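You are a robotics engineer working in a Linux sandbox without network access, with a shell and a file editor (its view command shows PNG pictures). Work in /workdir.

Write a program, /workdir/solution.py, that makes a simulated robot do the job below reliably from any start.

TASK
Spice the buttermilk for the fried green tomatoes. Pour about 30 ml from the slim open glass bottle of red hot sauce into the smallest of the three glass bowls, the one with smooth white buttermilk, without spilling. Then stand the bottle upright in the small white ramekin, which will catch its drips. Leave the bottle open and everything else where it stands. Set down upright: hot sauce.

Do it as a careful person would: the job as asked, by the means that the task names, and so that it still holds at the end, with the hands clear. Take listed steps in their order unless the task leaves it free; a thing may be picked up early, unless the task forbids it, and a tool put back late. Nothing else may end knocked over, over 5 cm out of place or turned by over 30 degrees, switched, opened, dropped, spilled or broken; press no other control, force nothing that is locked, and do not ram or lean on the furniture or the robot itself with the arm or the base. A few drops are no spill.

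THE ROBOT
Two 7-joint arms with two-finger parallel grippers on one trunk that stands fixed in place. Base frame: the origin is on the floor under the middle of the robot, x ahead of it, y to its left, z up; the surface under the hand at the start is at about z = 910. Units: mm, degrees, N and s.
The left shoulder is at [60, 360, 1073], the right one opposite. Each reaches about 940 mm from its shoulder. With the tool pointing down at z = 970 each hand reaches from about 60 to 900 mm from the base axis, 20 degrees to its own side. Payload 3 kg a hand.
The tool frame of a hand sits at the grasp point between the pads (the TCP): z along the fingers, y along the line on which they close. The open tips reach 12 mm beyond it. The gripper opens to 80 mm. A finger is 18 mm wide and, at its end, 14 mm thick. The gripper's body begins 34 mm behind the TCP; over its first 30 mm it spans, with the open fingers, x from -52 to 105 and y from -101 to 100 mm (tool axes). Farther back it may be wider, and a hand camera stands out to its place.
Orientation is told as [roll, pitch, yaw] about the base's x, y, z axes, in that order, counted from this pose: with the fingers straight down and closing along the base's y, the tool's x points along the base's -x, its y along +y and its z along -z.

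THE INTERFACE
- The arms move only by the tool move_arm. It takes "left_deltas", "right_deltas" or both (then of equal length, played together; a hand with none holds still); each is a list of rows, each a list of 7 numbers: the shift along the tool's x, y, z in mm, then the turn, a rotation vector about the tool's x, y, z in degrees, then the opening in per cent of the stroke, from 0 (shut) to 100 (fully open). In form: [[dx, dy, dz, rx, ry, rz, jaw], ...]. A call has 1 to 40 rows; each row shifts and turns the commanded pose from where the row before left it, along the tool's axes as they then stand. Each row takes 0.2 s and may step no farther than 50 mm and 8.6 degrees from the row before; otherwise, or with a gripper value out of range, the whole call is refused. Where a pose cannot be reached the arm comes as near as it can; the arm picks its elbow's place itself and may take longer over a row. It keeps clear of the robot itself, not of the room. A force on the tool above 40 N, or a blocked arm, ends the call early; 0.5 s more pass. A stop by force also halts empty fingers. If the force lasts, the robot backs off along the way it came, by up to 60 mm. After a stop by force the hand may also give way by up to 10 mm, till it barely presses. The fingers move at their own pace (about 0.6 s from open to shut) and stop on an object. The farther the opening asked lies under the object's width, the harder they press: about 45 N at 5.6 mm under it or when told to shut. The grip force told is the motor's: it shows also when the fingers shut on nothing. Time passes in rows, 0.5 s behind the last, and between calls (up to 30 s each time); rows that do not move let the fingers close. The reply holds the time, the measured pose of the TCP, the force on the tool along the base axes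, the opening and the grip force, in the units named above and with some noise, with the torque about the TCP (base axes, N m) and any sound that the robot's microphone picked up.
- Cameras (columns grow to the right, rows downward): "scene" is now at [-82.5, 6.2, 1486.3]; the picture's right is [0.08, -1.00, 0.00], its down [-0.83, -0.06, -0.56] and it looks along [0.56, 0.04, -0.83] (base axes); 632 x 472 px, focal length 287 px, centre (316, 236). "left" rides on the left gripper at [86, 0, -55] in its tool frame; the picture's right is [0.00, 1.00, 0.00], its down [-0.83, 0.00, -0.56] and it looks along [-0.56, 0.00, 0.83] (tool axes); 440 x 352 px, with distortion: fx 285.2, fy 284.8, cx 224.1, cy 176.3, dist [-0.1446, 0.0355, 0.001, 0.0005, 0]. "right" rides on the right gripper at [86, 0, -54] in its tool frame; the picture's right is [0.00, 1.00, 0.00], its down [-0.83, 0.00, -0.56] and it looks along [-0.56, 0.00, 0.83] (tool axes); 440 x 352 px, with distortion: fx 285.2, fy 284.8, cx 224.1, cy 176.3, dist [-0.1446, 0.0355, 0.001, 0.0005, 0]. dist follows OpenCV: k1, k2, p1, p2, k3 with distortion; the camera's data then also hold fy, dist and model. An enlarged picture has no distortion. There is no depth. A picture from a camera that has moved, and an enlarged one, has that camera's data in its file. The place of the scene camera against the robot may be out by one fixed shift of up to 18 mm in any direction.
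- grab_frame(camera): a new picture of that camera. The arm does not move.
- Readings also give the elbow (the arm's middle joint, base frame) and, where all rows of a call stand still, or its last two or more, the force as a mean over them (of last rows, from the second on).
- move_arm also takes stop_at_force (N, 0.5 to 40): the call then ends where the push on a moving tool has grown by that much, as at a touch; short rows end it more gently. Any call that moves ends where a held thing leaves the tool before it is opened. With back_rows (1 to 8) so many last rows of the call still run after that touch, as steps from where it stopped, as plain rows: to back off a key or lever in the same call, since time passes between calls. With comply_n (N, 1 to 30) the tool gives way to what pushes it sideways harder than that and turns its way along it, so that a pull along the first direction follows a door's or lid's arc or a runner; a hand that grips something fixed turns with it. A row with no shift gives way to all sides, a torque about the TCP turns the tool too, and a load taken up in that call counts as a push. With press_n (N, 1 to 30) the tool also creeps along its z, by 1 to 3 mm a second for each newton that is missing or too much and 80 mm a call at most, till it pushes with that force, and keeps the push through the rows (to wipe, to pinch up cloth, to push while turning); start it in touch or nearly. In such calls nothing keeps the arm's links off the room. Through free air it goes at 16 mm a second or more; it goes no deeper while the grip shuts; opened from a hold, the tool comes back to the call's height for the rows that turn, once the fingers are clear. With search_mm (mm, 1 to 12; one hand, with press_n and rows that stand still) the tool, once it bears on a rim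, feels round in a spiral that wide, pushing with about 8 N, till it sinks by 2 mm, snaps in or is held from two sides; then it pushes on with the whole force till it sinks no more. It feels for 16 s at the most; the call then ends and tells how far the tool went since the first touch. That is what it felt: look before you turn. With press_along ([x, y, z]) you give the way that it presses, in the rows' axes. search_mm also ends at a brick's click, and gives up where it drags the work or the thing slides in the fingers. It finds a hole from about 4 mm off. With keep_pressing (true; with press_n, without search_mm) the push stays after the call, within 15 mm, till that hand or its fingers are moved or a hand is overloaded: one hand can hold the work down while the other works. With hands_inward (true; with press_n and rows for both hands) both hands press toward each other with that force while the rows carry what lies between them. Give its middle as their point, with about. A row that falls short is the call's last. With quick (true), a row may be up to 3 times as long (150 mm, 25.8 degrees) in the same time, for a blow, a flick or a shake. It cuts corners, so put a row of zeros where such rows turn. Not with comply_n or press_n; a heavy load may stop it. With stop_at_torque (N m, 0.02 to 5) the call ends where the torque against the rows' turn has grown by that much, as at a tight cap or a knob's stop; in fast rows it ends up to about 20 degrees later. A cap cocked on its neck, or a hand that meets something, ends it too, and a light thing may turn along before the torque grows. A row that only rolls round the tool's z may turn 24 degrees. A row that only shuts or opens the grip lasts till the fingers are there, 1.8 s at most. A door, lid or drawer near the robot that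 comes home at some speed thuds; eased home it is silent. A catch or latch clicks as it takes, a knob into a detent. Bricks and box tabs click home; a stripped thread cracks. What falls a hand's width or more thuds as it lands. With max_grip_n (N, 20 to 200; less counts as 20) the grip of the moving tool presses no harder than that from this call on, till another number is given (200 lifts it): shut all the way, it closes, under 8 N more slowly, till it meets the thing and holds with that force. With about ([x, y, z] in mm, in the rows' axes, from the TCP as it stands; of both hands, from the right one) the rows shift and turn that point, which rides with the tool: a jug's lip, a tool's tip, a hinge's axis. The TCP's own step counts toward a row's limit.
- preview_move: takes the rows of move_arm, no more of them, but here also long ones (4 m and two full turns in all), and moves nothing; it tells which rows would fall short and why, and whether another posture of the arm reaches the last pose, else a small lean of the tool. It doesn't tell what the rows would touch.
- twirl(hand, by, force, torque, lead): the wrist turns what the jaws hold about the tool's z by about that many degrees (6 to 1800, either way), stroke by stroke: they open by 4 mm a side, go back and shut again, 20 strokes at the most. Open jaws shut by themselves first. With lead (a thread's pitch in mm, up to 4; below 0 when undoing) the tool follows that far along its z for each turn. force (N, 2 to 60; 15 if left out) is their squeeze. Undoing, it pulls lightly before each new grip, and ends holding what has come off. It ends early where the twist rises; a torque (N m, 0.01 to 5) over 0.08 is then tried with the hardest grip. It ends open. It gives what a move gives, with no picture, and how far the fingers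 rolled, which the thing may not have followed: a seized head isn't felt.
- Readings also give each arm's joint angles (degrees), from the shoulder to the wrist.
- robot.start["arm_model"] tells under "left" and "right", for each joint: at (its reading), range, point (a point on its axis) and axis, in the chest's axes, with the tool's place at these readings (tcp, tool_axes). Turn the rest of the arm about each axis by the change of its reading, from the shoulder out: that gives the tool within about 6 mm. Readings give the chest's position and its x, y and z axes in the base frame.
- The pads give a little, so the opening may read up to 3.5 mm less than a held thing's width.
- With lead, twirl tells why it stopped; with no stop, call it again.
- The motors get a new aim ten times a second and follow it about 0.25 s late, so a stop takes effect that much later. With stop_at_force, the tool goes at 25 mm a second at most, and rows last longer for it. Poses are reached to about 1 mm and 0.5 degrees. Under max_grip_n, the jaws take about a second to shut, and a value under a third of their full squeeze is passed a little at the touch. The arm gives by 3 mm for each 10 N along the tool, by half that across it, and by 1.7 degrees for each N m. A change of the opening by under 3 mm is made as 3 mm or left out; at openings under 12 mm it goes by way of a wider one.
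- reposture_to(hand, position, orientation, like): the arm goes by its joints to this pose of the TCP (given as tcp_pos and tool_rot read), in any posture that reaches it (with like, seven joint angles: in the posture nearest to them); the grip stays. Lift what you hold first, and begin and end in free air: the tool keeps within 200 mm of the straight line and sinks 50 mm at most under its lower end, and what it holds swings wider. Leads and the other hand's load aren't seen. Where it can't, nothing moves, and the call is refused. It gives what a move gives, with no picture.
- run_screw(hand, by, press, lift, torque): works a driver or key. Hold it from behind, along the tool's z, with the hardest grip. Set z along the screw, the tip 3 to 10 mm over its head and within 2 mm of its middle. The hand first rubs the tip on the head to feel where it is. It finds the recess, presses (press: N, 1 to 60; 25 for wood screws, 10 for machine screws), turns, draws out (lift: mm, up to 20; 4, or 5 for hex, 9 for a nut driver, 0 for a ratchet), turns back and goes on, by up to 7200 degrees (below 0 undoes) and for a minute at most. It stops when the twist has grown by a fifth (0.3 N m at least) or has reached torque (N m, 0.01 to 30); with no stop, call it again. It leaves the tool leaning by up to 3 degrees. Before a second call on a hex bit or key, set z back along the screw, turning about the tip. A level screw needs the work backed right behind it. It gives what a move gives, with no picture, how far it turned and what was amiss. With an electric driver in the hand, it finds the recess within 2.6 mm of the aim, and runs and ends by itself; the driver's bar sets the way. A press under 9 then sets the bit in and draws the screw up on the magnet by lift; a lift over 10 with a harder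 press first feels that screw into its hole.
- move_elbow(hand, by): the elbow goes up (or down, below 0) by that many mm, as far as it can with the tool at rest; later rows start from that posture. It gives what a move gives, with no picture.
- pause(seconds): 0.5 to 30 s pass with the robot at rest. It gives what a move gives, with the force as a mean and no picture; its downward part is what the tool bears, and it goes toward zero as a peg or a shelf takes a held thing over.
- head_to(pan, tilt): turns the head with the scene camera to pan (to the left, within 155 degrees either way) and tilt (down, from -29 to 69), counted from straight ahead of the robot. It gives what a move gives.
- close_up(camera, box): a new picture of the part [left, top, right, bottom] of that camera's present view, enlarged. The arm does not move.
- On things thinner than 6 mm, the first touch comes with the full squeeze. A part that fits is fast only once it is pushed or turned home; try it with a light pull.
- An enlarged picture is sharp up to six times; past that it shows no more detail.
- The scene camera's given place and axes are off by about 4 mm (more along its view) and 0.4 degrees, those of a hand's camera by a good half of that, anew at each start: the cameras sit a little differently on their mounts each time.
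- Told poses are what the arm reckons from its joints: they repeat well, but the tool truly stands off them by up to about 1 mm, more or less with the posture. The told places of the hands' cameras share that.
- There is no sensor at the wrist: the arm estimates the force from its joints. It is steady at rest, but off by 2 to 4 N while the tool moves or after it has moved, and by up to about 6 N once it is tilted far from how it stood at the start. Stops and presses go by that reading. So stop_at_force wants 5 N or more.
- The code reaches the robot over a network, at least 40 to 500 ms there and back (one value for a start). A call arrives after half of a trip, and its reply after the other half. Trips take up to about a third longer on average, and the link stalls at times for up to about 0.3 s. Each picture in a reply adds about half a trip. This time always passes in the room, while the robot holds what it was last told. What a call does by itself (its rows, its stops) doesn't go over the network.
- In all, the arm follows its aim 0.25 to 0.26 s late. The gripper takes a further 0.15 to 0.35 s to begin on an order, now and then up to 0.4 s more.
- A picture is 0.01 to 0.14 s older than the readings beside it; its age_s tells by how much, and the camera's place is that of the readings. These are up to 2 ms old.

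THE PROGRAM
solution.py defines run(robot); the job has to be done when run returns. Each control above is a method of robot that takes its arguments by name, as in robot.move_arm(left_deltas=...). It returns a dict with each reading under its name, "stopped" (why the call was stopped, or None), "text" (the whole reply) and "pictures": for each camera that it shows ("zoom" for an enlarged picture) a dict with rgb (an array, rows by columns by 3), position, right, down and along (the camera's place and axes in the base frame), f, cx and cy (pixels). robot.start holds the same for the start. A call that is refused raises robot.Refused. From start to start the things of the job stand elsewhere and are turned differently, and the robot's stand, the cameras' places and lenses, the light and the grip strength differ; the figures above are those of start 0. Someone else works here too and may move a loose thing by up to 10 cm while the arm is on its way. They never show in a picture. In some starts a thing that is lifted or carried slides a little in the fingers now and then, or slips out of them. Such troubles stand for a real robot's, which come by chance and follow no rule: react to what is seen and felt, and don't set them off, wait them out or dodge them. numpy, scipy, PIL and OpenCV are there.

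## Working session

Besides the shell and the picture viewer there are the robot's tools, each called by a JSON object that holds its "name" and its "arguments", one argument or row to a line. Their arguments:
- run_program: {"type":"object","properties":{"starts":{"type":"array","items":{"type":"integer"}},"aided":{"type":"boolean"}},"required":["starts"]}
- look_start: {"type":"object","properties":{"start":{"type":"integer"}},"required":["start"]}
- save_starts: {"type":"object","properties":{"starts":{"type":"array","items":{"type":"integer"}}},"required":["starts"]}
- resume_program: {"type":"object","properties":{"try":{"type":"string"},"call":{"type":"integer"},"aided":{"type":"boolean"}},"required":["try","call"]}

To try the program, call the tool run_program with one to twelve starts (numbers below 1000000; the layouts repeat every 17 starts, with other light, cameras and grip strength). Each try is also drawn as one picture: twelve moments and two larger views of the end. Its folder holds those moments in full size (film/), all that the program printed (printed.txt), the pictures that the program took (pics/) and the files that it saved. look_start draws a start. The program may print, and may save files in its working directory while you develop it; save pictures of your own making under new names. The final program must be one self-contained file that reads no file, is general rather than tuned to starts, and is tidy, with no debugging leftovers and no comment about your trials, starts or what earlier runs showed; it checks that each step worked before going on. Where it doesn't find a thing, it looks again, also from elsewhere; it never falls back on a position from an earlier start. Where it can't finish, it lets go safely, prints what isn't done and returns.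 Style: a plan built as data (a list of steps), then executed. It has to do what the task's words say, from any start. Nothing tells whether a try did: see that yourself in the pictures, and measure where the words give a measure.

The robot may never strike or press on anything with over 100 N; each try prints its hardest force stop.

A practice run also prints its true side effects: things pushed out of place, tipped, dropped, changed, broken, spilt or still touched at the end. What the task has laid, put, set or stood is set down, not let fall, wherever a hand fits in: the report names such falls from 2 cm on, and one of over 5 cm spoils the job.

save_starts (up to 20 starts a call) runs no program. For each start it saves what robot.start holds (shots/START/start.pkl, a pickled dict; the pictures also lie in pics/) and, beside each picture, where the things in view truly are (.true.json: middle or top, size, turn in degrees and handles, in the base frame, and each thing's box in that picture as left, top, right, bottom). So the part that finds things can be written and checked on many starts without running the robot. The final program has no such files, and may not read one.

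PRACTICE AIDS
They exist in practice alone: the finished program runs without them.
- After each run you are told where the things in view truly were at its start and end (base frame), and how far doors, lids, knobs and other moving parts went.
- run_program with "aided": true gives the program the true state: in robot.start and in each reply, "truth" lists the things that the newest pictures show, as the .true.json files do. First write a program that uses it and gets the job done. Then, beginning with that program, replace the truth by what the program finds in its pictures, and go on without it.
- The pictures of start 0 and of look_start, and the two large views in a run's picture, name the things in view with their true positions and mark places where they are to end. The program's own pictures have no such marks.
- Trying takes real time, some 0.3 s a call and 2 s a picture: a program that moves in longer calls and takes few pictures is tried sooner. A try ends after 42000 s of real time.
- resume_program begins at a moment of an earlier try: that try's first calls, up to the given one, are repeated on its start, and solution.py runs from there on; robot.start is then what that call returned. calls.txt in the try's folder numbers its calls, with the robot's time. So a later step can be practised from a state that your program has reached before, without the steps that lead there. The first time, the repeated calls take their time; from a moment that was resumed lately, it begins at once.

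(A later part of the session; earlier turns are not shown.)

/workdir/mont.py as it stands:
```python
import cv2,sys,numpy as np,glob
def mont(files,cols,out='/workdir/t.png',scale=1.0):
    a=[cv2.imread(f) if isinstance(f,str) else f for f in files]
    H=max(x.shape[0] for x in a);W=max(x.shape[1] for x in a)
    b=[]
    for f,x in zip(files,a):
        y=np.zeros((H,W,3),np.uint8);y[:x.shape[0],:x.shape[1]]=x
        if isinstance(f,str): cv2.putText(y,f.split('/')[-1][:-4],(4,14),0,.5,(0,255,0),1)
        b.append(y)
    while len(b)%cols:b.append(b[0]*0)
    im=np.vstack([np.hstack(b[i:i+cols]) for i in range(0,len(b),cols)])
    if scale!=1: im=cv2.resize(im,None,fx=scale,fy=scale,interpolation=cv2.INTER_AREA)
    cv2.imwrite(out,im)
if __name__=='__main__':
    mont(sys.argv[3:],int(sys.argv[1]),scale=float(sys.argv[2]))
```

```bash
cd /workdir && cat -n sol.py | sed -n 1,380p
```

```text
     1	"""Pour about 30 ml of hot sauce into the buttermilk and stand the bottle in the ramekin.
     2	
     3	The left hand works. The right hand holds its camera over the counter, from where it sees the
     4	bowls, the ramekin, how the bottle sits in the fingers and how much sauce is left in it. The
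     5	sauce is poured in portions, and the level is read between them.
     6	
     7	Units are mm, degrees, N and ml; places are in the robot's base frame.
     8	"""
     9	import itertools
    10	from collections import namedtuple
    11	
    12	import cv2
    13	import numpy as np
    14	from scipy.spatial.transform import Rotation
    15	
    16	DOSE, DOSE_TOLERANCE = 30.0, 2.5
    17	FIRST_PORTION = 20.0
    18	
    19	COUNTER = 910.0
    20	WORK_AREA = np.array([450.0, 0.0]), (300, 500)  # middle and half sides
    21	UP = np.array([0.0, 0.0, 1.0])
    22	
    23	# The bottle; heights count from its base.
    24	BOTTLE_RADIUS, BOTTLE_LENGTH, SHOULDER = 20.5, 171.0, 97.0
    25	LABEL_PAPER, LABEL_YELLOW = (27.0, 88.0), (32.0, 83.0)
    26	BORE_HEIGHTS = (3, 96, 100, 147, 161, 171)
    27	BORE_RADII = (18.6, 18.6, 18.2, 7.7, 6.3, 6.3)
    28	RESTING_HEAD = 3.0  # the thick sauce all but stops running when it stands this far over the lip
    29	
    30	# The vessels; heights count from the counter.
    31	Bowl = namedtuple('Bowl', 'content_radius content_height rim_radius rim_height')
    32	BOWLS = {'buttermilk': Bowl(76.0, 37.0, 86.0, 78.0), 'crumbs': Bowl(84.5, 27.0, 100.0, 92.0)}
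    33	RAMEKIN_RADIUS, RAMEKIN_HEIGHT, RAMEKIN_FLOOR = 42.5, 45.0, 8.0
    34	
    35	# The grip: how high on the bottle the TCP is, how far ahead of it the bottle's axis runs,
    36	# and how far the bottle leans forward in the fingers.
    37	Grip = namedtuple('Grip', 'height out lean')
    38	GOOD_GRIP = Grip(70.0, -2.0, 0.0)
    39	GRIP_PITCH = 10.0
    40	JAW_OPEN, PAD_HALF_WIDTH = 76.0, 9.0
    41	SIDE_POSTURE = [75, -15, 0, 150, -75, 85, -35]
    42	CARRY_HEIGHT, HOVER_HEIGHT = 102.0, 200.0
    43	TOUCH_FORCE = 6.0
    44	MOST_GRIPS, MOST_PORTIONS = 6, 7
    45	
    46	# The watching camera: its place from the buttermilk, other places to look from, and its mount.
    47	WATCH_POST = np.array([90.0, -250.0, 445.0])
    48	OTHER_POSTS = ((-20, -110, 20), (90, 60, 50), (110, -60, -40))
    49	CAMERA_MOUNT = np.array([86.0, 0.0, -54.0])
    50	HEAD_VIEWS = ((0, 50), (20, 50), (-20, 50), (0, 38), (0, 62))
    51	
    52	
    53	class Trouble(Exception):
    54	    """The job cannot go on as planned."""
    55	
    56	
    57	class Slipped(Trouble):
    58	    """The bottle no longer sits well in the fingers."""
    59	
    60	
    61	# ---------------------------------------------------------------- geometry
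    62	
    63	TOOL_DOWN = np.diag([-1.0, 1.0, -1.0])
    64	
    65	
    66	def unit(v):
    67	    return v / np.linalg.norm(v, axis=-1, keepdims=True)
    68	
    69	
    70	def distance(a, b):
    71	    return np.linalg.norm(np.subtract(a, b), axis=-1)
    72	
    73	
    74	def ramp(x, zero, one):
    75	    return np.clip((x - zero) / (one - zero), 0, 1)
    76	
    77	
    78	def grid(*axes):
    79	    return np.stack(np.meshgrid(*axes, indexing='ij'), -1).reshape(-1, len(axes)).astype(float)
    80	
    81	
    82	def above(xy, height):
    83	    """The point or points this high over the counter."""
    84	    xy = np.asarray(xy, float)
    85	    return np.concatenate([xy, np.broadcast_to(COUNTER + height, xy.shape[:-1])[..., None]], -1)
    86	
    87	
    88	def facing(yaw, pitch=0.0):
    89	    """Axes whose z points toward `yaw`, `pitch` below the level, and whose x is on top."""
    90	    yaw, pitch = np.radians([yaw, pitch])
    91	    ahead = np.array([np.cos(yaw), np.sin(yaw), 0.0])
    92	    x = np.sin(pitch) * ahead + np.cos(pitch) * UP
    93	    z = np.cos(pitch) * ahead - np.sin(pitch) * UP
    94	    return np.column_stack([x, np.cross(z, x), z])
    95	
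    96	
    97	def tool_pose(base, yaw, grip, tilt=0.0):
    98	    """The tool pose that has the bottle's base at `base`, tilted toward `yaw`."""
    99	    axis, _, ahead = facing(yaw, tilt).T
   100	    return base + grip.height * axis - grip.out * ahead, facing(yaw, GRIP_PITCH + tilt - grip.lean)
   101	
   102	
   103	def bottle_pose(pose, grips):
   104	    """The bottle's base and axis for each of the grips, with the tool at `pose`."""
   105	    tcp, tool = pose
   106	    height, out, lean = np.atleast_2d(grips).T[:, :, None]
   107	    angle = np.radians(GRIP_PITCH - lean)
   108	    axis = np.cos(angle) * tool[:, 0] - np.sin(angle) * tool[:, 2]
   109	    return tcp + out * np.cross(axis, tool[:, 1]) - height * axis, axis
   110	
   111	
   112	def drawn_back(pose, back, up=0.0):
   113	    """The pose moved level against the way the fingers point, and up."""
   114	    tcp, tool = pose
   115	    return tcp - back * unit(np.cross(UP, tool[:, 1])) + up * UP, tool
   116	
   117	
   118	def hand_clearance(spot, yaw, bowls):
   119	    """The least gap, seen from above, between the bowls and a hand that reaches in to `spot`."""
   120	    fingers = grid(np.arange(-30, 15, 4), (-44, 44))
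   121	    body = grid(np.arange(-150, -31, 6.5), np.linspace(-100, 100, 21))
   122	    _, side, ahead = facing(yaw).T
   123	    outline = spot + np.vstack([fingers, body]) @ np.array([ahead[:2], side[:2]])
   124	    return min(distance(outline, xy).min() - BOWLS[name].rim_radius for name, xy in bowls.items())
   125	
   126	
   127	def pouring_pose(bowl, tilt, grip):
   128	    """The tool pose at this tilt: the mouth comes over the bowl, and all stays over the rim."""
   129	    axis = facing(0, tilt)[:, 0]
   130	    short = 105 * max(0.0, 1 - tilt / 50) + 5
   131	    height = (BOWLS['buttermilk'].rim_height + 12 + 12 * max(0.0, 1 - tilt / 50)
   132	              + BOTTLE_LENGTH * max(axis[2], 0.0) + BOTTLE_RADIUS * axis[0])
   133	    mouth = above(bowl - [short, 0], height)
   134	    return tool_pose(mouth - BOTTLE_LENGTH * axis, 0, grip._replace(lean=0.0), tilt)
   135	
   136	
   137	# ---------------------------------------------------------------- sauce
   138	
   139	SLICE = 0.25
   140	SLICE_HEIGHTS = np.arange(BORE_HEIGHTS[0], BOTTLE_LENGTH, SLICE) + SLICE / 2
   141	SLICE_RADII = np.interp(SLICE_HEIGHTS, BORE_HEIGHTS, BORE_RADII)
   142	
   143	
   144	def volume_below(level):
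   145	    """How much the upright bottle holds up to this level."""
   146	    return float(np.pi * (SLICE_RADII[SLICE_HEIGHTS < level] ** 2).sum() * SLICE / 1000)
   147	
   148	
   149	def tilt_keeping(volume, head=RESTING_HEAD):
   150	    """The tilt at which the bottle keeps this much, with the sauce `head` over the lip."""
   151	    tilts = np.arange(95.0, 40.0, -0.1)
   152	    angle = np.radians(tilts)[:, None]
   153	    depth = ((BOTTLE_LENGTH - SLICE_HEIGHTS) * np.cos(angle) + head) / np.sin(angle) - BORE_RADII[-1]
   154	    c = np.clip(depth / SLICE_RADII, -1, 1)
   155	    wet = SLICE_RADII ** 2 * (np.pi / 2 + np.arcsin(c) + c * np.sqrt(1 - c * c))
   156	    return float(np.interp(volume, wet.sum(1) * SLICE / 1000, tilts))
   157	
   158	
   159	# ---------------------------------------------------------------- seeing
   160	
   161	class View:
   162	    """A picture with its camera and the colour maps that the finders use."""
   163	
   164	    def __init__(self, picture):
   165	        self.camera = picture
   166	        self.position = np.array(picture['position'], float)
   167	        self.axes = np.array([picture['right'], picture['down'], picture['along']], float)
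   168	        rgb = cv2.GaussianBlur(np.asarray(picture['rgb'], np.float32), (0, 0), 0.7)
   169	        self.light = np.log(rgb + 6)
   170	        r, g, b = cv2.split(rgb)
   171	        rg, gb = cv2.split(-np.diff(self.light))
   172	        self.is_yellow = ramp(gb, 0.4, 0.8) * ramp(rg, -0.08, 0.05) * ramp(rg, 0.62, 0.42)
   173	        self.is_red = ramp(rg, 0.3, 0.7) * ramp(rg - gb, -0.15, 0.2)
   174	        self.yellow = np.maximum(g - 1.3 * b, 0)
   175	        self.red = np.maximum(r - 1.35 * g, 0)
   176	
   177	    def project(self, points):
   178	        camera = self.camera
   179	        x, y, z = np.moveaxis((points - self.position) @ self.axes.T, -1, 0)
   180	        x, y = x / np.maximum(z, 1), y / np.maximum(z, 1)
   181	        if camera.get('dist') is not None:
   182	            k1, k2, p1, p2, k3 = camera['dist']
   183	            s = np.minimum(x * x + y * y, 2)
   184	            gain = 1 + s * (k1 + s * (k2 + s * k3))
   185	            x, y = (x * gain + 2 * p1 * x * y + p2 * (s + 2 * x * x),
   186	                    y * gain + p1 * (s + 2 * y * y) + 2 * p2 * x * y)
   187	        return camera['cx'] + camera['f'] * x, camera['cy'] + camera.get('fy', camera['f']) * y
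   188	
   189	    def sample(self, image, points):
   190	        """The image's values where the points show; zero outside the picture."""
   191	        u, v = (np.resize(a - 0.5, (a.size // 1024 + 1, 1024)).astype(np.float32)
   192	                for a in self.project(points))
   193	        values = cv2.remap(image, u, v, cv2.INTER_LINEAR).reshape(-1, *image.shape[2:])
   194	        return values[:points.size // 3].reshape(points.shape[:-1] + image.shape[2:])
   195	
   196	    def box_round(self, point, radius):
   197	        """The box, of the picture's own shape, that shows all within `radius` of the point."""
   198	        size = np.array(self.light.shape[1::-1])
   199	        half = size * min(0.5, radius * self.camera['f'] / distance(point, self.position) / size[1])
   200	        middle = np.clip(self.project(point), half, size - half)
   201	        return [int(round(a)) for a in (*(middle - half), *(middle + half))]
   202	
   203	
   204	def climb(score, start, steps, rounds):
   205	    """A pattern search with halving steps; `score` takes the tries and the present scale."""
   206	    best = np.array(start, float)
   207	    offsets = grid(*[(0, -1, 1, -2, 2)] * len(best))
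   208	    for scale in 0.5 ** np.arange(rounds):
   209	        for _ in range(4):
   210	            tries = best + offsets * steps * scale
   211	            i = np.argmax(score(tries, scale))
   212	            best = tries[i]
   213	            if np.abs(offsets[i]).max() < 2:
   214	                break
   215	    return best
   216	
   217	
   218	def places_round(near, span, step):
   219	    return near + grid(*[np.arange(-half, half + 1, step) for half in span])
   220	
   221	
   222	def bottle_axes(view, pose):
   223	    """For each pose: the bottle's base, and the rows toward the camera, across, and along it."""
   224	    base, axis = np.broadcast_arrays(np.atleast_2d(pose[0]), pose[1])
   225	    across = unit(np.cross(axis, view.position - base))
   226	    return base, np.stack([np.cross(across, axis), across, axis], 1)
   227	
   228	
   229	def on_rings(view, image, pose, heights, angles, radius):
   230	    """The image at points round the bottle, by pose and point; angle 0 faces the camera."""
   231	    base, axes = bottle_axes(view, pose)
   232	    h, a, r = (x.ravel() for x in np.broadcast_arrays(heights, np.radians(angles), radius))
   233	    return view.sample(image, base[:, None] + np.column_stack([r * np.cos(a), r * np.sin(a), h]) @ axes)
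   234	
   235	
   236	def on_bottle(view, image, pose, heights, angles, radius=BOTTLE_RADIUS):
   237	    """For each pose, the image's mean over all these heights and angles."""
   238	    return on_rings(view, image, pose, np.array(heights)[:, None], angles, radius).mean(1)
   239	
   240	
   241	def bottle_likeness(view, pose):
   242	    """From 0 to 1: a yellow label between red sauce, and neither colour beside it."""
   243	    label = on_bottle(view, view.is_yellow, pose, (37, 47, 57, 67, 77), (-60, -35, -12, 12, 35, 60))
   244	    sauce = on_bottle(view, view.is_red, pose, (10, 18, 93, 99), (-55, -25, 0, 25, 55))
   245	    beside = on_bottle(view, view.is_yellow + view.is_red, pose, (15, 40, 57, 75, 95), (-90, 90), 29)
   246	    return label * np.minimum(0.5 + sauce, 1) * (1 - beside)
   247	
   248	
   249	def bottle_edges(view, pose, reach):
   250	    """How well the edges of the label and of the sauce lie where the pose has them."""
   251	    def ends(image, low, high, inward):
   252	        arc = np.linspace(-70, 70, 15)
   253	        return (on_bottle(view, image, pose, (low + inward, high - inward), arc)
   254	                - on_bottle(view, image, pose, (low - inward, high + inward), arc))
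   255	
   256	    def flanks(image, heights, radius):
   257	        return (on_bottle(view, image, pose, heights, (-85, 85), radius - reach)
   258	                - on_bottle(view, image, pose, heights, (-85, 85), radius + reach))
   259	
   260	    return (ends(view.yellow, *LABEL_YELLOW, reach)
   261	            + flanks(view.yellow, np.linspace(35, 80, 12), BOTTLE_RADIUS)
   262	            + 0.5 * ends(view.red, *LABEL_PAPER, -reach)
   263	            + 0.3 * flanks(view.red, (8, 13, 18, 23, 91, 94), BORE_RADII[0]))
   264	
   265	
   266	def find_bottle(view, near, span, floor=0.0, least=0.25):
   267	    """Where the bottle stands upright, or None."""
   268	    places = places_round(near, span, 5)
   269	    best = places[np.argmax(bottle_likeness(view, (above(places, floor), UP)))]
   270	    best = climb(lambda xy, scale: bottle_edges(view, (above(xy, floor), UP), max(5 * scale, 1.5)),
   271	                 best, 2.0, 4)
   272	    return best if bottle_likeness(view, (above(best, floor), UP))[0] > least else None
   273	
   274	
   275	def find_grip(view, pose):
   276	    """How the bottle sits between the fingers of the tool at `pose`, or None."""
   277	    grips = grid(np.arange(46, 160, 4), np.arange(-16, 17, 4), np.arange(-20, 21, 5))
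   278	    best = grips[np.argmax(bottle_likeness(view, bottle_pose(pose, grips)))]
   279	    best = climb(lambda g, scale: bottle_edges(view, bottle_pose(pose, g), max(4 * scale, 1.2)),
   280	                 best, np.array([1.5, 1.5, 2.0]), 4)
   281	    return best if bottle_likeness(view, bottle_pose(pose, best))[0] > 0.3 else None
   282	
   283	
   284	def find_level(view, pose):
   285	    """Where the sauce's surface cuts the bottle's axis, from its far edge; or None."""
   286	    levels, far = np.arange(40, 155, 0.25), np.linspace(125, 235, 23)
   287	    front, across, along = bottle_axes(view, pose)[1][0] @ UP
   288	    slope = -(front * np.cos(np.radians(far)) + across * np.sin(np.radians(far))) / along
   289	    heights = levels[:, None]
   290	    for _ in range(2):
   291	        bore = np.interp(heights, BORE_HEIGHTS, BORE_RADII)
   292	        heights = levels[:, None] + bore * slope
   293	    under, over = (on_rings(view, view.red, pose, heights + shift, far, bore).reshape(heights.shape)
   294	                   for shift in (-2, 2))
   295	    edge = np.sort(under - over, 1)[:, 3:-6].mean(1)
   296	    best = np.argmax(edge)
   297	    rival = edge[np.abs(levels - levels[best]) > 5].max()
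   298	    return levels[best] if edge[best] > max(1.5 * rival, 8) else None
   299	
   300	
   301	def on_circles(view, image, centres, height, radii, count):
   302	    """The image on level circles round the centres: by centre, radius and angle."""
   303	    r, a = grid(radii, np.arange(count) * 2 * np.pi / count).T
   304	    points = np.atleast_2d(centres)[:, None] + np.column_stack([r * np.cos(a), r * np.sin(a)])
   305	    return view.sample(image, above(points, height)).reshape(-1, len(radii), count, *image.shape[2:])
   306	
   307	
   308	def content_likeness(view, centres, bowl):
   309	    """From 0 to 1: a smooth, pale disc of the size of this bowl's content."""
   310	    radii = bowl.content_radius + np.array([-5, 5])
   311	    inner, outer = on_circles(view, view.light[..., 0], centres, bowl.content_height, radii, 36).swapaxes(0, 1)
   312	    edge = (np.clip(inner - outer, -0.2, 0.4) * (outer > 0)).mean(1) / 0.4
   313	    face = on_circles(view, view.light[..., 0], centres, bowl.content_height, (25, 45, 62), 24)
   314	    return edge * ramp(np.median(np.abs(np.diff(face)), (1, 2)), 0.06, 0.03)
   315	
   316	
   317	def content_tint(view, centre):
   318	    """How far from white toward yellow the content of the bowl at `centre` is."""
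   319	    face = on_circles(view, view.light, centre, 30, (15, 30, 45), 24)
   320	    return np.median(face[..., 1] - face[..., 2])
   321	
   322	
   323	def ramekin_likeness(view, centres):
   324	    """From 0 to 1: a thin, bright rim of the ramekin's size."""
   325	    radii = RAMEKIN_RADIUS + np.array([-5.5, 0, 5.5])
   326	    inner, rim, outer = on_circles(view, view.light[..., 2], centres, RAMEKIN_HEIGHT, radii, 36).swapaxes(0, 1)
   327	    return np.clip(rim - np.maximum(inner, outer), -0.05, 0.15).mean(1) / 0.15
   328	
   329	
   330	def find_round(likeness, places, least):
   331	    best = places[np.argmax(likeness(places))]
   332	    best = climb(lambda xy, scale: likeness(xy), best, 1.5, 2)
   333	    return best if likeness(best)[0] > least else None
   334	
   335	
   336	def find_bowl(view, near, span, name, taken=None):
   337	    """Where this bowl stands, apart from the bowl at `taken`, or None."""
   338	    places = places_round(near, span, 5)
   339	    if taken is not None:
   340	        places = places[distance(places, taken) > 150]
   341	    return find_round(lambda xy: content_likeness(view, xy, BOWLS[name]), places, 0.45)
   342	
   343	
   344	def find_ramekin(view, near, span):
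   345	    return find_round(lambda xy: ramekin_likeness(view, xy), places_round(near, span, 3), 0.35)
   346	
   347	
   348	# ---------------------------------------------------------------- moving
   349	
   350	class Hand:
   351	    """One arm, moved through poses (TCP and tool axes) in the base frame."""
   352	
   353	    def __init__(self, robot, side):
   354	        self.robot, self.side = robot, side
   355	        self.reading = robot.start
   356	        self.jaw = 100.0
   357	
   358	    @property
   359	    def pose(self):
   360	        turn = Rotation.from_euler('xyz', self.reading[self.side + '_tool_rot'], degrees=True)
   361	        return np.array(self.reading[self.side + '_tcp_pos'], float), turn.as_matrix() @ TOOL_DOWN
   362	
   363	    @property
   364	    def held_width(self):
   365	        """The width of what the fingers press on; 0 if they hold nothing."""
   366	        width = self.reading[self.side + '_gripper_width']
   367	        return width if width > 8 and self.reading[self.side + '_grasp_force'] > 8 else 0.0
   368	
   369	    def is_at(self, pose):
   370	        tcp, tool = self.pose
   371	        turn = np.degrees(Rotation.from_matrix(tool.T @ pose[1]).magnitude())
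   372	        return distance(tcp, pose[0]) < 5 and turn < 2.5
   373	
   374	    def rows(self, poses, step, turn):
   375	        rows = []
   376	        for (start, tool), (end, end_tool) in zip([self.pose, *poses], poses):
   377	            spin = Rotation.from_matrix(tool.T @ end_tool).as_rotvec()
   378	            count = int(np.ceil(max(1, distance(start, end) / step, np.degrees(np.linalg.norm(spin)) / turn)))
   379	            for i in range(count):
   380	                axes = tool @ Rotation.from_rotvec(spin * i / count).as_matrix()
```

```bash
cd /workdir && cat -n sol.py | sed -n 380,800p; cat dev_tail.py; cat rp.py
```

```text
   380	                axes = tool @ Rotation.from_rotvec(spin * i / count).as_matrix()
   381	                rows.append([*(axes.T @ (end - start) / count).tolist(),
   382	                             *np.degrees(spin / count).tolist(), self.jaw])
   383	        return rows
   384	
   385	    def can_reach(self, poses):
   386	        reply = self.robot.preview_move(**{self.side + '_deltas': self.rows(poses, 150, 30)})
   387	        return 'every row is in reach' in reply['text']
   388	
   389	    def play(self, rows, **options):
   390	        """Runs the rows; tells why they were stopped, or None."""
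   391	        for i in range(0, len(rows), 40):
   392	            self.reading = self.robot.move_arm(**{self.side + '_deltas': rows[i:i + 40]}, **options)
   393	            if self.reading['stopped']:
   394	                return self.reading['stopped']
   395	        return None
   396	
   397	    def move(self, poses, step=20.0, turn=6.0, **options):
   398	        return self.play(self.rows(poses, step, turn), **options)
   399	
   400	    def go(self, poses, step=20.0, turn=6.0):
   401	        """Moves through the poses and makes sure of having reached the last."""
   402	        stopped = self.move(poses, step, turn)
   403	        if not stopped and not self.is_at(poses[-1]):
   404	            stopped = self.move(poses[-1:], step, turn)
   405	        if stopped or not self.is_at(poses[-1]):
   406	            raise Trouble(f'the {self.side} hand did not get to its place ({stopped or "out of reach"})')
   407	
   408	    def set_jaw(self, opening):
   409	        self.jaw = opening
   410	        self.play([[0, 0, 0, 0, 0, 0, opening]] * 3)
   411	
   412	    def reposture(self, pose, like):
   413	        angles = Rotation.from_matrix(pose[1] @ TOOL_DOWN).as_euler('xyz', degrees=True)
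   414	        self.reading = self.robot.reposture_to(hand=self.side, position=pose[0].tolist(),
   415	                                               orientation=angles.tolist(), like=like)
   416	
   417	
   418	# ---------------------------------------------------------------- the job
   419	
   420	class Job:
   421	    """The steps of the job and what has been found out so far."""
   422	
   423	    def __init__(self, robot):
   424	        self.robot = robot
   425	        self.worker, self.watcher = Hand(robot, 'left'), Hand(robot, 'right')
   426	        self.places = {}
   427	        self.watched = None  # the watcher's whole view, while it stands still
   428	        self.pick_yaw = None
   429	        self.grip = GOOD_GRIP
   430	        self.grip_error = np.zeros(3)  # what the watcher makes of a grip that is known
   431	        self.tilt_error = 0.0  # how much more tilt the sauce needs than was reckoned
   432	        self.full, self.poured = None, 0.0
   433	
   434	    # Looking
   435	
   436	    def picture(self, camera):
   437	        return View(self.robot.grab_frame(camera=camera)['pictures'][camera])
   438	
   439	    def watch(self, point, radius):
   440	        """The watcher's enlarged view of what is round the point."""
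   441	        box = self.watched.box_round(point, radius)
   442	        return View(self.robot.close_up(camera='right', box=box)['pictures']['zoom'])
   443	
   444	    def post_watcher(self, shift=(0, 0, 0)):
   445	        tool = facing(-55, 93)
   446	        camera = above(self.places['buttermilk'], 0) + WATCH_POST + shift
   447	        pose = camera - tool @ CAMERA_MOUNT, tool
   448	        if self.watched is None or distance(self.watcher.pose[0], pose[0]) > 20:
   449	            self.watcher.move([pose], step=30, turn=8)
   450	            self.watched = self.picture('right')
   451	
   452	    def find(self, name, view, near, span):
   453	        if name == 'bottle':
   454	            return find_bottle(view, near, span)
   455	        if name == 'ramekin':
   456	            return find_ramekin(view, near, span)
   457	        return find_bowl(view, near, span, name, self.places.get('crumbs' if name == 'buttermilk' else 'buttermilk'))
   458	
   459	    def glance(self, name, near=None):
   460	        """One close look where the thing should be; its place, or None if it is not there."""
   461	        near = self.places[name] if near is None else near
   462	        view = self.watch(above(near, 55), 125 if name in BOWLS else 100)
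   463	        return self.find(name, view, near, (35, 35))
   464	
   465	    def locate(self, name):
   466	        """Finds the thing afresh: where it was, then anywhere in view, then from other places."""
   467	        place = self.glance(name) if name in self.places else None
   468	        for shift in ((0, 0, 0), *OTHER_POSTS):
   469	            if place is not None:
   470	                break
   471	            self.post_watcher(shift)
   472	            rough = self.find(name, self.picture('right'), *WORK_AREA)
   473	            place = None if rough is None else self.glance(name, rough)
   474	        if place is not None:
   475	            self.places[name] = place
   476	        self.post_watcher()
   477	        if place is None:
   478	            raise Trouble(f'the {name} is not to be seen')
   479	        return place
   480	
   481	    def see_grip(self):
   482	        """The watcher's view of the bottle in the fingers, and the grip as it shows there."""
   483	        view = self.watch(self.worker.pose[0], 95)
   484	        return view, find_grip(view, self.worker.pose)
   485	
   486	    def off_ramekin(self, height):
   487	        """The way from the upright bottle, its base this high, to the ramekin's middle; or None."""
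   488	        near = self.places['ramekin']
   489	        view = self.watch(above(near, height + 40), 100)
   490	        ramekin, bottle = find_ramekin(view, near, (35, 35)), find_bottle(view, near, (35, 35), height)
   491	        return None if ramekin is None or bottle is None else ramekin - bottle
   492	
   493	    def is_in_ramekin(self):
   494	        off = self.off_ramekin(RAMEKIN_FLOOR)
   495	        return off is not None and np.linalg.norm(off) < 17
   496	
   497	    # Holding
   498	
   499	    def feel_grip(self):
   500	        if abs(self.worker.held_width - (2 * BOTTLE_RADIUS - 1.5)) > 2.5:
   501	            raise Slipped('the bottle has slipped in the fingers')
   502	
   503	    def show_bottle(self, tip=0.0, shift=0.0):
   504	        """Holds the bottle still beside the buttermilk, tipped toward the watcher, and looks."""
   505	        tcp, tool = pouring_pose(self.places['buttermilk'], 0, self.grip)
   506	        turn = Rotation.from_rotvec(tip * unit(np.cross(UP, self.watched.position - tcp)), degrees=True)
   507	        self.carry([(tcp + [0, shift, 0], turn.as_matrix() @ tool)], turn=4)
   508	        self.worker.reading = self.robot.pause(seconds=1)
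   509	        self.feel_grip()
   510	        view, seen = self.see_grip()
   511	        if seen is None:
   512	            raise Slipped('the bottle is not seen in the fingers')
   513	        return view, seen
   514	
   515	    def check_grip(self):
   516	        """Notes how the bottle is held; the pads have to be well on its straight part."""
   517	        _, seen = self.show_bottle()
   518	        self.grip = Grip(*(seen - self.grip_error).tolist())
   519	        if self.grip.height > SHOULDER - PAD_HALF_WIDTH or self.grip.out > 6 or abs(self.grip.lean) > 6:
   520	            raise Slipped('the bottle has slid in the fingers')
   521	
   522	    def carry(self, poses, **pace):
   523	        try:
   524	            self.worker.go(poses, **pace)
   525	        finally:
   526	            self.feel_grip()
   527	
   528	    def clear_yaw(self, spot, usual, path):
   529	        """The yaw to reach in to `spot` with: clear of the bowls, and with `path` in reach."""
   530	        bowls = {name: self.places[name] for name in BOWLS if name in self.places}
   531	        gaps = {yaw: hand_clearance(spot, yaw, bowls) for yaw in range(usual - 51, usual + 52, 3)}
   532	        for yaw in sorted(gaps, key=lambda yaw: abs(yaw - usual) / 10 - min(gaps[yaw], 15)):
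   533	            if gaps[yaw] > -8 and self.worker.can_reach(path(yaw)):
   534	                return yaw
   535	        raise Trouble('no way in is both clear and in reach')
   536	
   537	    def lower_until_touch(self, floor):
   538	        """Lowers the bottle gently; tells whether it bears on something, felt twice at one height."""
   539	        tcp, tool = self.worker.pose
   540	        lowest = above(tcp[:2], floor + GOOD_GRIP.height - 14), tool
   541	        for attempt in range(5):
   542	            before = self.worker.pose[0][2]
   543	            if not self.worker.move([lowest], step=2.5, stop_at_force=TOUCH_FORCE) or not self.worker.held_width:
   544	                return False
   545	            if attempt and before - self.worker.pose[0][2] < 1.5:
   546	                return True
   547	        return False
   548	
   549	    def release(self):
   550	        self.worker.set_jaw(JAW_OPEN)
   551	        self.worker.move([drawn_back(self.worker.pose, 70)], step=12)
   552	
   553	    # Steps
   554	
   555	    def survey(self):
   556	        """Tells the buttermilk from the crumbs by size and colour, with the head's camera."""
   557	        for pan, tilt in HEAD_VIEWS:
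   558	            self.robot.head_to(pan=pan, tilt=tilt)
   559	            view = self.picture('scene')
   560	            milk = find_bowl(view, *WORK_AREA, 'buttermilk')
   561	            crumbs = None if milk is None else find_bowl(view, *WORK_AREA, 'crumbs', milk)
   562	            if crumbs is not None and content_tint(view, milk) < content_tint(view, crumbs):
   563	                self.places.update(buttermilk=milk, crumbs=crumbs)
   564	                return
   565	        raise Trouble('the buttermilk is not to be seen')
   566	
   567	    def take_post(self):
   568	        self.post_watcher()
   569	        for name in ('buttermilk', 'crumbs', 'ramekin', 'bottle'):
   570	            self.locate(name)
   571	
   572	    def turn_sideways(self):
   573	        """Brings the working hand behind the bottle and high above it, fingers nearly level."""
   574	        for yaw in (20, 35, 5, 50):
   575	            pose = drawn_back(tool_pose(above(self.places['bottle'], 0), yaw, GOOD_GRIP), 100, HOVER_HEIGHT)
   576	            try:
   577	                self.worker.reposture(pose, SIDE_POSTURE)
   578	            except self.robot.Refused:
   579	                continue
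   580	            if self.worker.is_at(pose):
   581	                return
   582	        raise Trouble('the bottle is out of reach')
   583	
   584	    def reach_round_bottle(self):
   585	        """Brings the open fingers round the bottle; tells whether it stayed where it was seen."""
   586	        self.locate('buttermilk')
   587	        spot = self.locate('bottle')
   588	
   589	        def behind(yaw, back, up=0.0):
   590	            return drawn_back(tool_pose(above(spot, 0), yaw, GOOD_GRIP), back, up)
   591	
   592	        def way_down(yaw):
   593	            tcp, tool = self.worker.pose
   594	            hover = behind(yaw, 100, HOVER_HEIGHT)
   595	            return [(np.append(tcp[:2], hover[0][2]), tool), hover, behind(yaw, 100, 10)]
   596	
   597	        yaw = self.clear_yaw(spot, 20, lambda yaw: [*way_down(yaw), behind(yaw, 0), behind(yaw, 0, CARRY_HEIGHT)])
   598	        self.worker.jaw = JAW_OPEN
   599	        self.worker.go(way_down(yaw), step=30)
   600	        for back, leeway in ((50, 20), (0, 8)):
   601	            seen = find_bottle(self.picture('left'), spot, (110, 110), least=0.15)
   602	            if seen is None or distance(seen, spot) > leeway:
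   603	                return False
   604	            spot = seen
   605	            self.worker.move([behind(yaw, 50), behind(yaw, back)], step=10, stop_at_force=10)
   606	            if not self.worker.is_at(behind(yaw, back)):
   607	                return False
   608	        self.places['bottle'], self.pick_yaw = spot, yaw
   609	        view, seen = self.see_grip()
   610	        if seen is None or bottle_likeness(view, (above(spot, 0), UP))[0] < 0.15:
   611	            return False
   612	        self.grip_error = np.clip(seen - GOOD_GRIP, -8, 8) * [1, 1, 0]
   613	        return True
   614	
   615	    def take_bottle(self):
   616	        for _ in range(5):
   617	            if self.reach_round_bottle():
   618	                self.worker.set_jaw(0.0)
   619	                self.grip, self.tilt_error = GOOD_GRIP, 0.0
   620	                self.feel_grip()
   621	                return
   622	            self.worker.move([drawn_back(self.worker.pose, 60)], step=12)
   623	        raise Trouble('the fingers did not get round the bottle')
   624	
   625	    def lift_bottle(self):
   626	        self.carry([drawn_back(self.worker.pose, 0, CARRY_HEIGHT)], step=6)
   627	
   628	    def measure_sauce(self):
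   629	        """Reads how much is in the bottle; tipped a little, it shows a level behind the label too."""
   630	        self.check_grip()
   631	        for tip, shift in ((16, 0), (24, 0), (10, -60), (20, -60)):
   632	            view, seen = self.show_bottle(tip, shift)
   633	            level = find_level(view, bottle_pose(self.worker.pose, seen))
   634	            if level is not None:
   635	                return volume_below(level)
   636	        raise Trouble('the level of the sauce is not to be seen')
   637	
   638	    def pour_at(self, tilt, content):
   639	        """Tips the bottle to this tilt for a while; tells whether the bowl was there for it."""
   640	        bowl = self.places['buttermilk']
   641	        brink = min(tilt - 8, tilt_keeping(content, head=0) - 4)
   642	
   643	        def poses(tilts):
   644	            return [pouring_pose(bowl, t, self.grip) for t in tilts]
   645	
   646	        try:
   647	            self.carry(poses(np.linspace(0, brink, 15)), step=25)
   648	            seen = self.glance('buttermilk')
   649	            if seen is None or distance(seen, bowl) > 12:
   650	                return False
   651	            there_and_back = [*np.linspace(brink, tilt, 12)[1:], *[tilt] * 24, *np.linspace(tilt, brink, 5)[1:]]
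   652	            self.carry(poses(there_and_back), step=25)
   653	            return True
   654	        finally:
   655	            tilted = np.degrees(np.arctan2(-self.worker.pose[1][2, 2], self.worker.pose[1][2, 0])) - GRIP_PITCH
   656	            self.worker.move(poses(np.linspace(tilted, 0, 15)[1:]), step=25)
   657	
   658	    def pour(self, dose):
   659	        """Pours in portions, each reckoned from the level and from what the last one gave."""
   660	        self.locate('buttermilk')
   661	        content = self.measure_sauce()
   662	        self.full = self.full or content
   663	        for _ in range(MOST_PORTIONS):
   664	            self.poured = self.full - content
   665	            if self.poured > dose - DOSE_TOLERANCE:
   666	                return
   667	            aim = self.full - (FIRST_PORTION if self.poured < FIRST_PORTION / 2 else dose)
   668	            tilt, lean = tilt_keeping(aim) + self.tilt_error, self.grip.lean
   669	            tipped = self.pour_at(tilt, content)
   670	            self.locate('buttermilk')
   671	            before, content = content, self.measure_sauce()
   672	            if tipped:
   673	                ran = before - content > 1.5
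   674	                self.tilt_error = tilt - tilt_keeping(content) + (0.0 if ran else 0.5)
   675	            if self.grip.lean > lean + 1:
   676	                self.tilt_error -= self.grip.lean - lean
   677	        raise Trouble('the sauce does not run as it should')
   678	
   679	    def stand_in_ramekin(self):
   680	        def over(yaw, height):
   681	            return tool_pose(above(spot, height), yaw, self.grip)
   682	
   683	        def way_in(yaw):
   684	            return [over(yaw, CARRY_HEIGHT), over(yaw, RAMEKIN_FLOOR), drawn_back(over(yaw, RAMEKIN_FLOOR), 50)]
   685	
   686	        hover = RAMEKIN_HEIGHT + 25
   687	        for _ in range(4):
   688	            self.check_grip()
   689	            spot = self.locate('ramekin')
   690	            yaw = self.clear_yaw(spot, -12, way_in)
   691	            self.carry([over(yaw, CARRY_HEIGHT), over(yaw, hover)], step=15)
   692	            off = self.off_ramekin(hover)
   693	            if off is not None and np.linalg.norm(off) < 18:
   694	                spot = spot + off
   695	                self.carry([over(yaw, hover)])
   696	                touched = self.lower_until_touch(RAMEKIN_FLOOR)
   697	                too_high = self.worker.pose[0][2] - over(yaw, RAMEKIN_FLOOR)[0][2]
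   698	                if touched and too_high < 25 and self.is_in_ramekin():
   699	                    self.release()
   700	                    return
   701	            self.carry([over(yaw, CARRY_HEIGHT)], step=10)
   702	        raise Trouble('the bottle did not come to stand in the ramekin')
   703	
   704	    def withdraw(self):
   705	        self.worker.move([drawn_back(self.worker.pose, 10, HOVER_HEIGHT)])
   706	
   707	    def check_standing(self):
   708	        for shift in ((0, 0, 0), *OTHER_POSTS):
   709	            self.post_watcher(shift)
   710	            if self.is_in_ramekin():
   711	                return
   712	        raise Trouble('the bottle is not seen upright in the ramekin')
   713	
   714	    def put_back(self):
   715	        """Sets the bottle down where it stood, if it is still held, and lets go."""
   716	        if self.worker.held_width:
   717	            tcp, tool = self.worker.pose
   718	            home, home_tool = tool_pose(above(self.places['bottle'], 0), self.pick_yaw, GOOD_GRIP)
   719	            if distance(tcp[:2], home[:2]) > 10:
   720	                high = CARRY_HEIGHT + BOTTLE_LENGTH - 40
   721	                self.worker.move([(above(tcp[:2], high), tool), (above(home[:2], high), home_tool)], step=15)
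   722	            self.lower_until_touch(0.0)
   723	        self.release()
   724	
   725	
   726	# ---------------------------------------------------------------- the plan
   727	
   728	Step = namedtuple('Step', 'goal action arguments', defaults=[()])
   729	
   730	PICK_UP = [
   731	    Step('grip the bottle', Job.take_bottle),
   732	    Step('lift the bottle', Job.lift_bottle),
   733	]
   734	PLAN = [
   735	    Step('find the buttermilk', Job.survey),
   736	    Step('find the bottle and the ramekin', Job.take_post),
   737	    Step('bring the hand behind the bottle', Job.turn_sideways),
   738	    *PICK_UP,
   739	    Step(f'pour {DOSE:.0f} ml into the buttermilk', Job.pour, (DOSE,)),
   740	    Step('stand the bottle in the ramekin', Job.stand_in_ramekin),
   741	    Step('take the hand away', Job.withdraw),
   742	    Step('see that the bottle stands upright in the ramekin', Job.check_standing),
   743	]
   744	GRIP_ANEW = [Step('set the bottle down for a new grip', Job.put_back), *PICK_UP]
   745	
   746	
   747	def give_up(job, steps, reason):
   748	    print(f'Stopped: {reason}. About {job.poured:.0f} ml are poured.')
   749	    print('Not done: ' + '; '.join(step.goal for step in steps) + '.')
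   750	    if job.worker.jaw == 0 or job.worker.pose[0][2] < COUNTER + BOTTLE_LENGTH:
   751	        job.put_back()
   752	        job.withdraw()
   753	
   754	
   755	def run(robot):
   756	    job, steps, grips = Job(robot), list(PLAN), itertools.count(1)
   757	    while steps:
   758	        try:
   759	            steps[0].action(job, *steps[0].arguments)
   760	            steps.pop(0)
   761	        except (Trouble, robot.Refused) as trouble:
   762	            if not isinstance(trouble, Slipped) or next(grips) >= MOST_GRIPS:
   763	                give_up(job, steps, trouble)
   764	                return
   765	            print(f'Gripping anew: {trouble}.')
   766	            steps = GRIP_ANEW + [step for step in steps if step not in GRIP_ANEW]
   767	    print(f'Done: about {job.poured:.0f} ml poured, and the bottle stands in the ramekin.')


# ---- development recorder (not part of the final program)
import pickle as _pk, traceback as _tb
_LOG=[];_F=open('log.txt','w')
def _p(*a): _F.write(' '.join(map(str,a))+'\n');_F.flush()
np.set_printoptions(precision=1,suppress=True,linewidth=220)
class _Rec:
    def __init__(s,r): s._r=r;s.start=r.start;s.Refused=r.Refused
    def __getattr__(s,n):
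        def f(**kw):
            r=getattr(s._r,n)(**kw)
            _LOG.append((n,kw,r))
            h='right' if 'right_deltas' in kw else 'left'
            if n in('move_arm','reposture_to','pause'): _p(len(_LOG)-1,n,r['t'],h,len(kw.get(h+'_deltas',[])),r[h+'_tcp_pos'],r[h+'_tool_rot'],'w',r[h+'_gripper_width'],r[h+'_grasp_force'],'F',r[h+'_force'],r['stopped'] or '')
            elif n=='preview_move': _p(len(_LOG)-1,n,r['text'][:160].replace('\n',' '))
            else: _p(len(_LOG)-1,n,kw)
            return r
        return f
def _wrap(name,owner=None):
    g=getattr(owner,name) if owner else globals()[name]
    def f(*a,**k):
        r=g(*a,**k);_p('    ',name,[x for x in a if isinstance(x,(str,float,int))],'->',r,*([np.array(a[0].grip),'terr %.2f'%a[0].tilt_error] if name=='measure_sauce' else []));return r
    if owner: setattr(owner,name,f)
    else: globals()[name]=f
for _n in('find_bottle','find_grip','find_level','find_bowl','find_ramekin'): _wrap(_n)
for _n in('clear_yaw','measure_sauce','pour_at','off_ramekin'): _wrap(_n,Job)
_run=run
def run(robot):
    try: _run(_Rec(robot))
    finally: _pk.dump(_LOG,open('log.pkl','wb'))
import pickle,sys,cv2,numpy as np
from mont import mont
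def R(run): return pickle.load(open(f'/workdir/runs/{run}/log.pkl','rb'))
def pic(e): return list(e[2]['pictures'].values())[0]
if __name__=='__main__':
    L=R(sys.argv[2]);ims=[]
    idx=[int(a) for a in sys.argv[3].split(',')] if len(sys.argv)>3 else [i for i,e in enumerate(L) if e[2].get('pictures')]
    for i in idx:
        im=pic(L[i])['rgb'][...,::-1].copy()
        if im.shape[1]>440: im=cv2.resize(im,(440,329))
        cv2.putText(im,str(i),(4,14),0,.5,(0,255,0),1);ims.append(im)
    mont(ims,int(sys.argv[1]))
```

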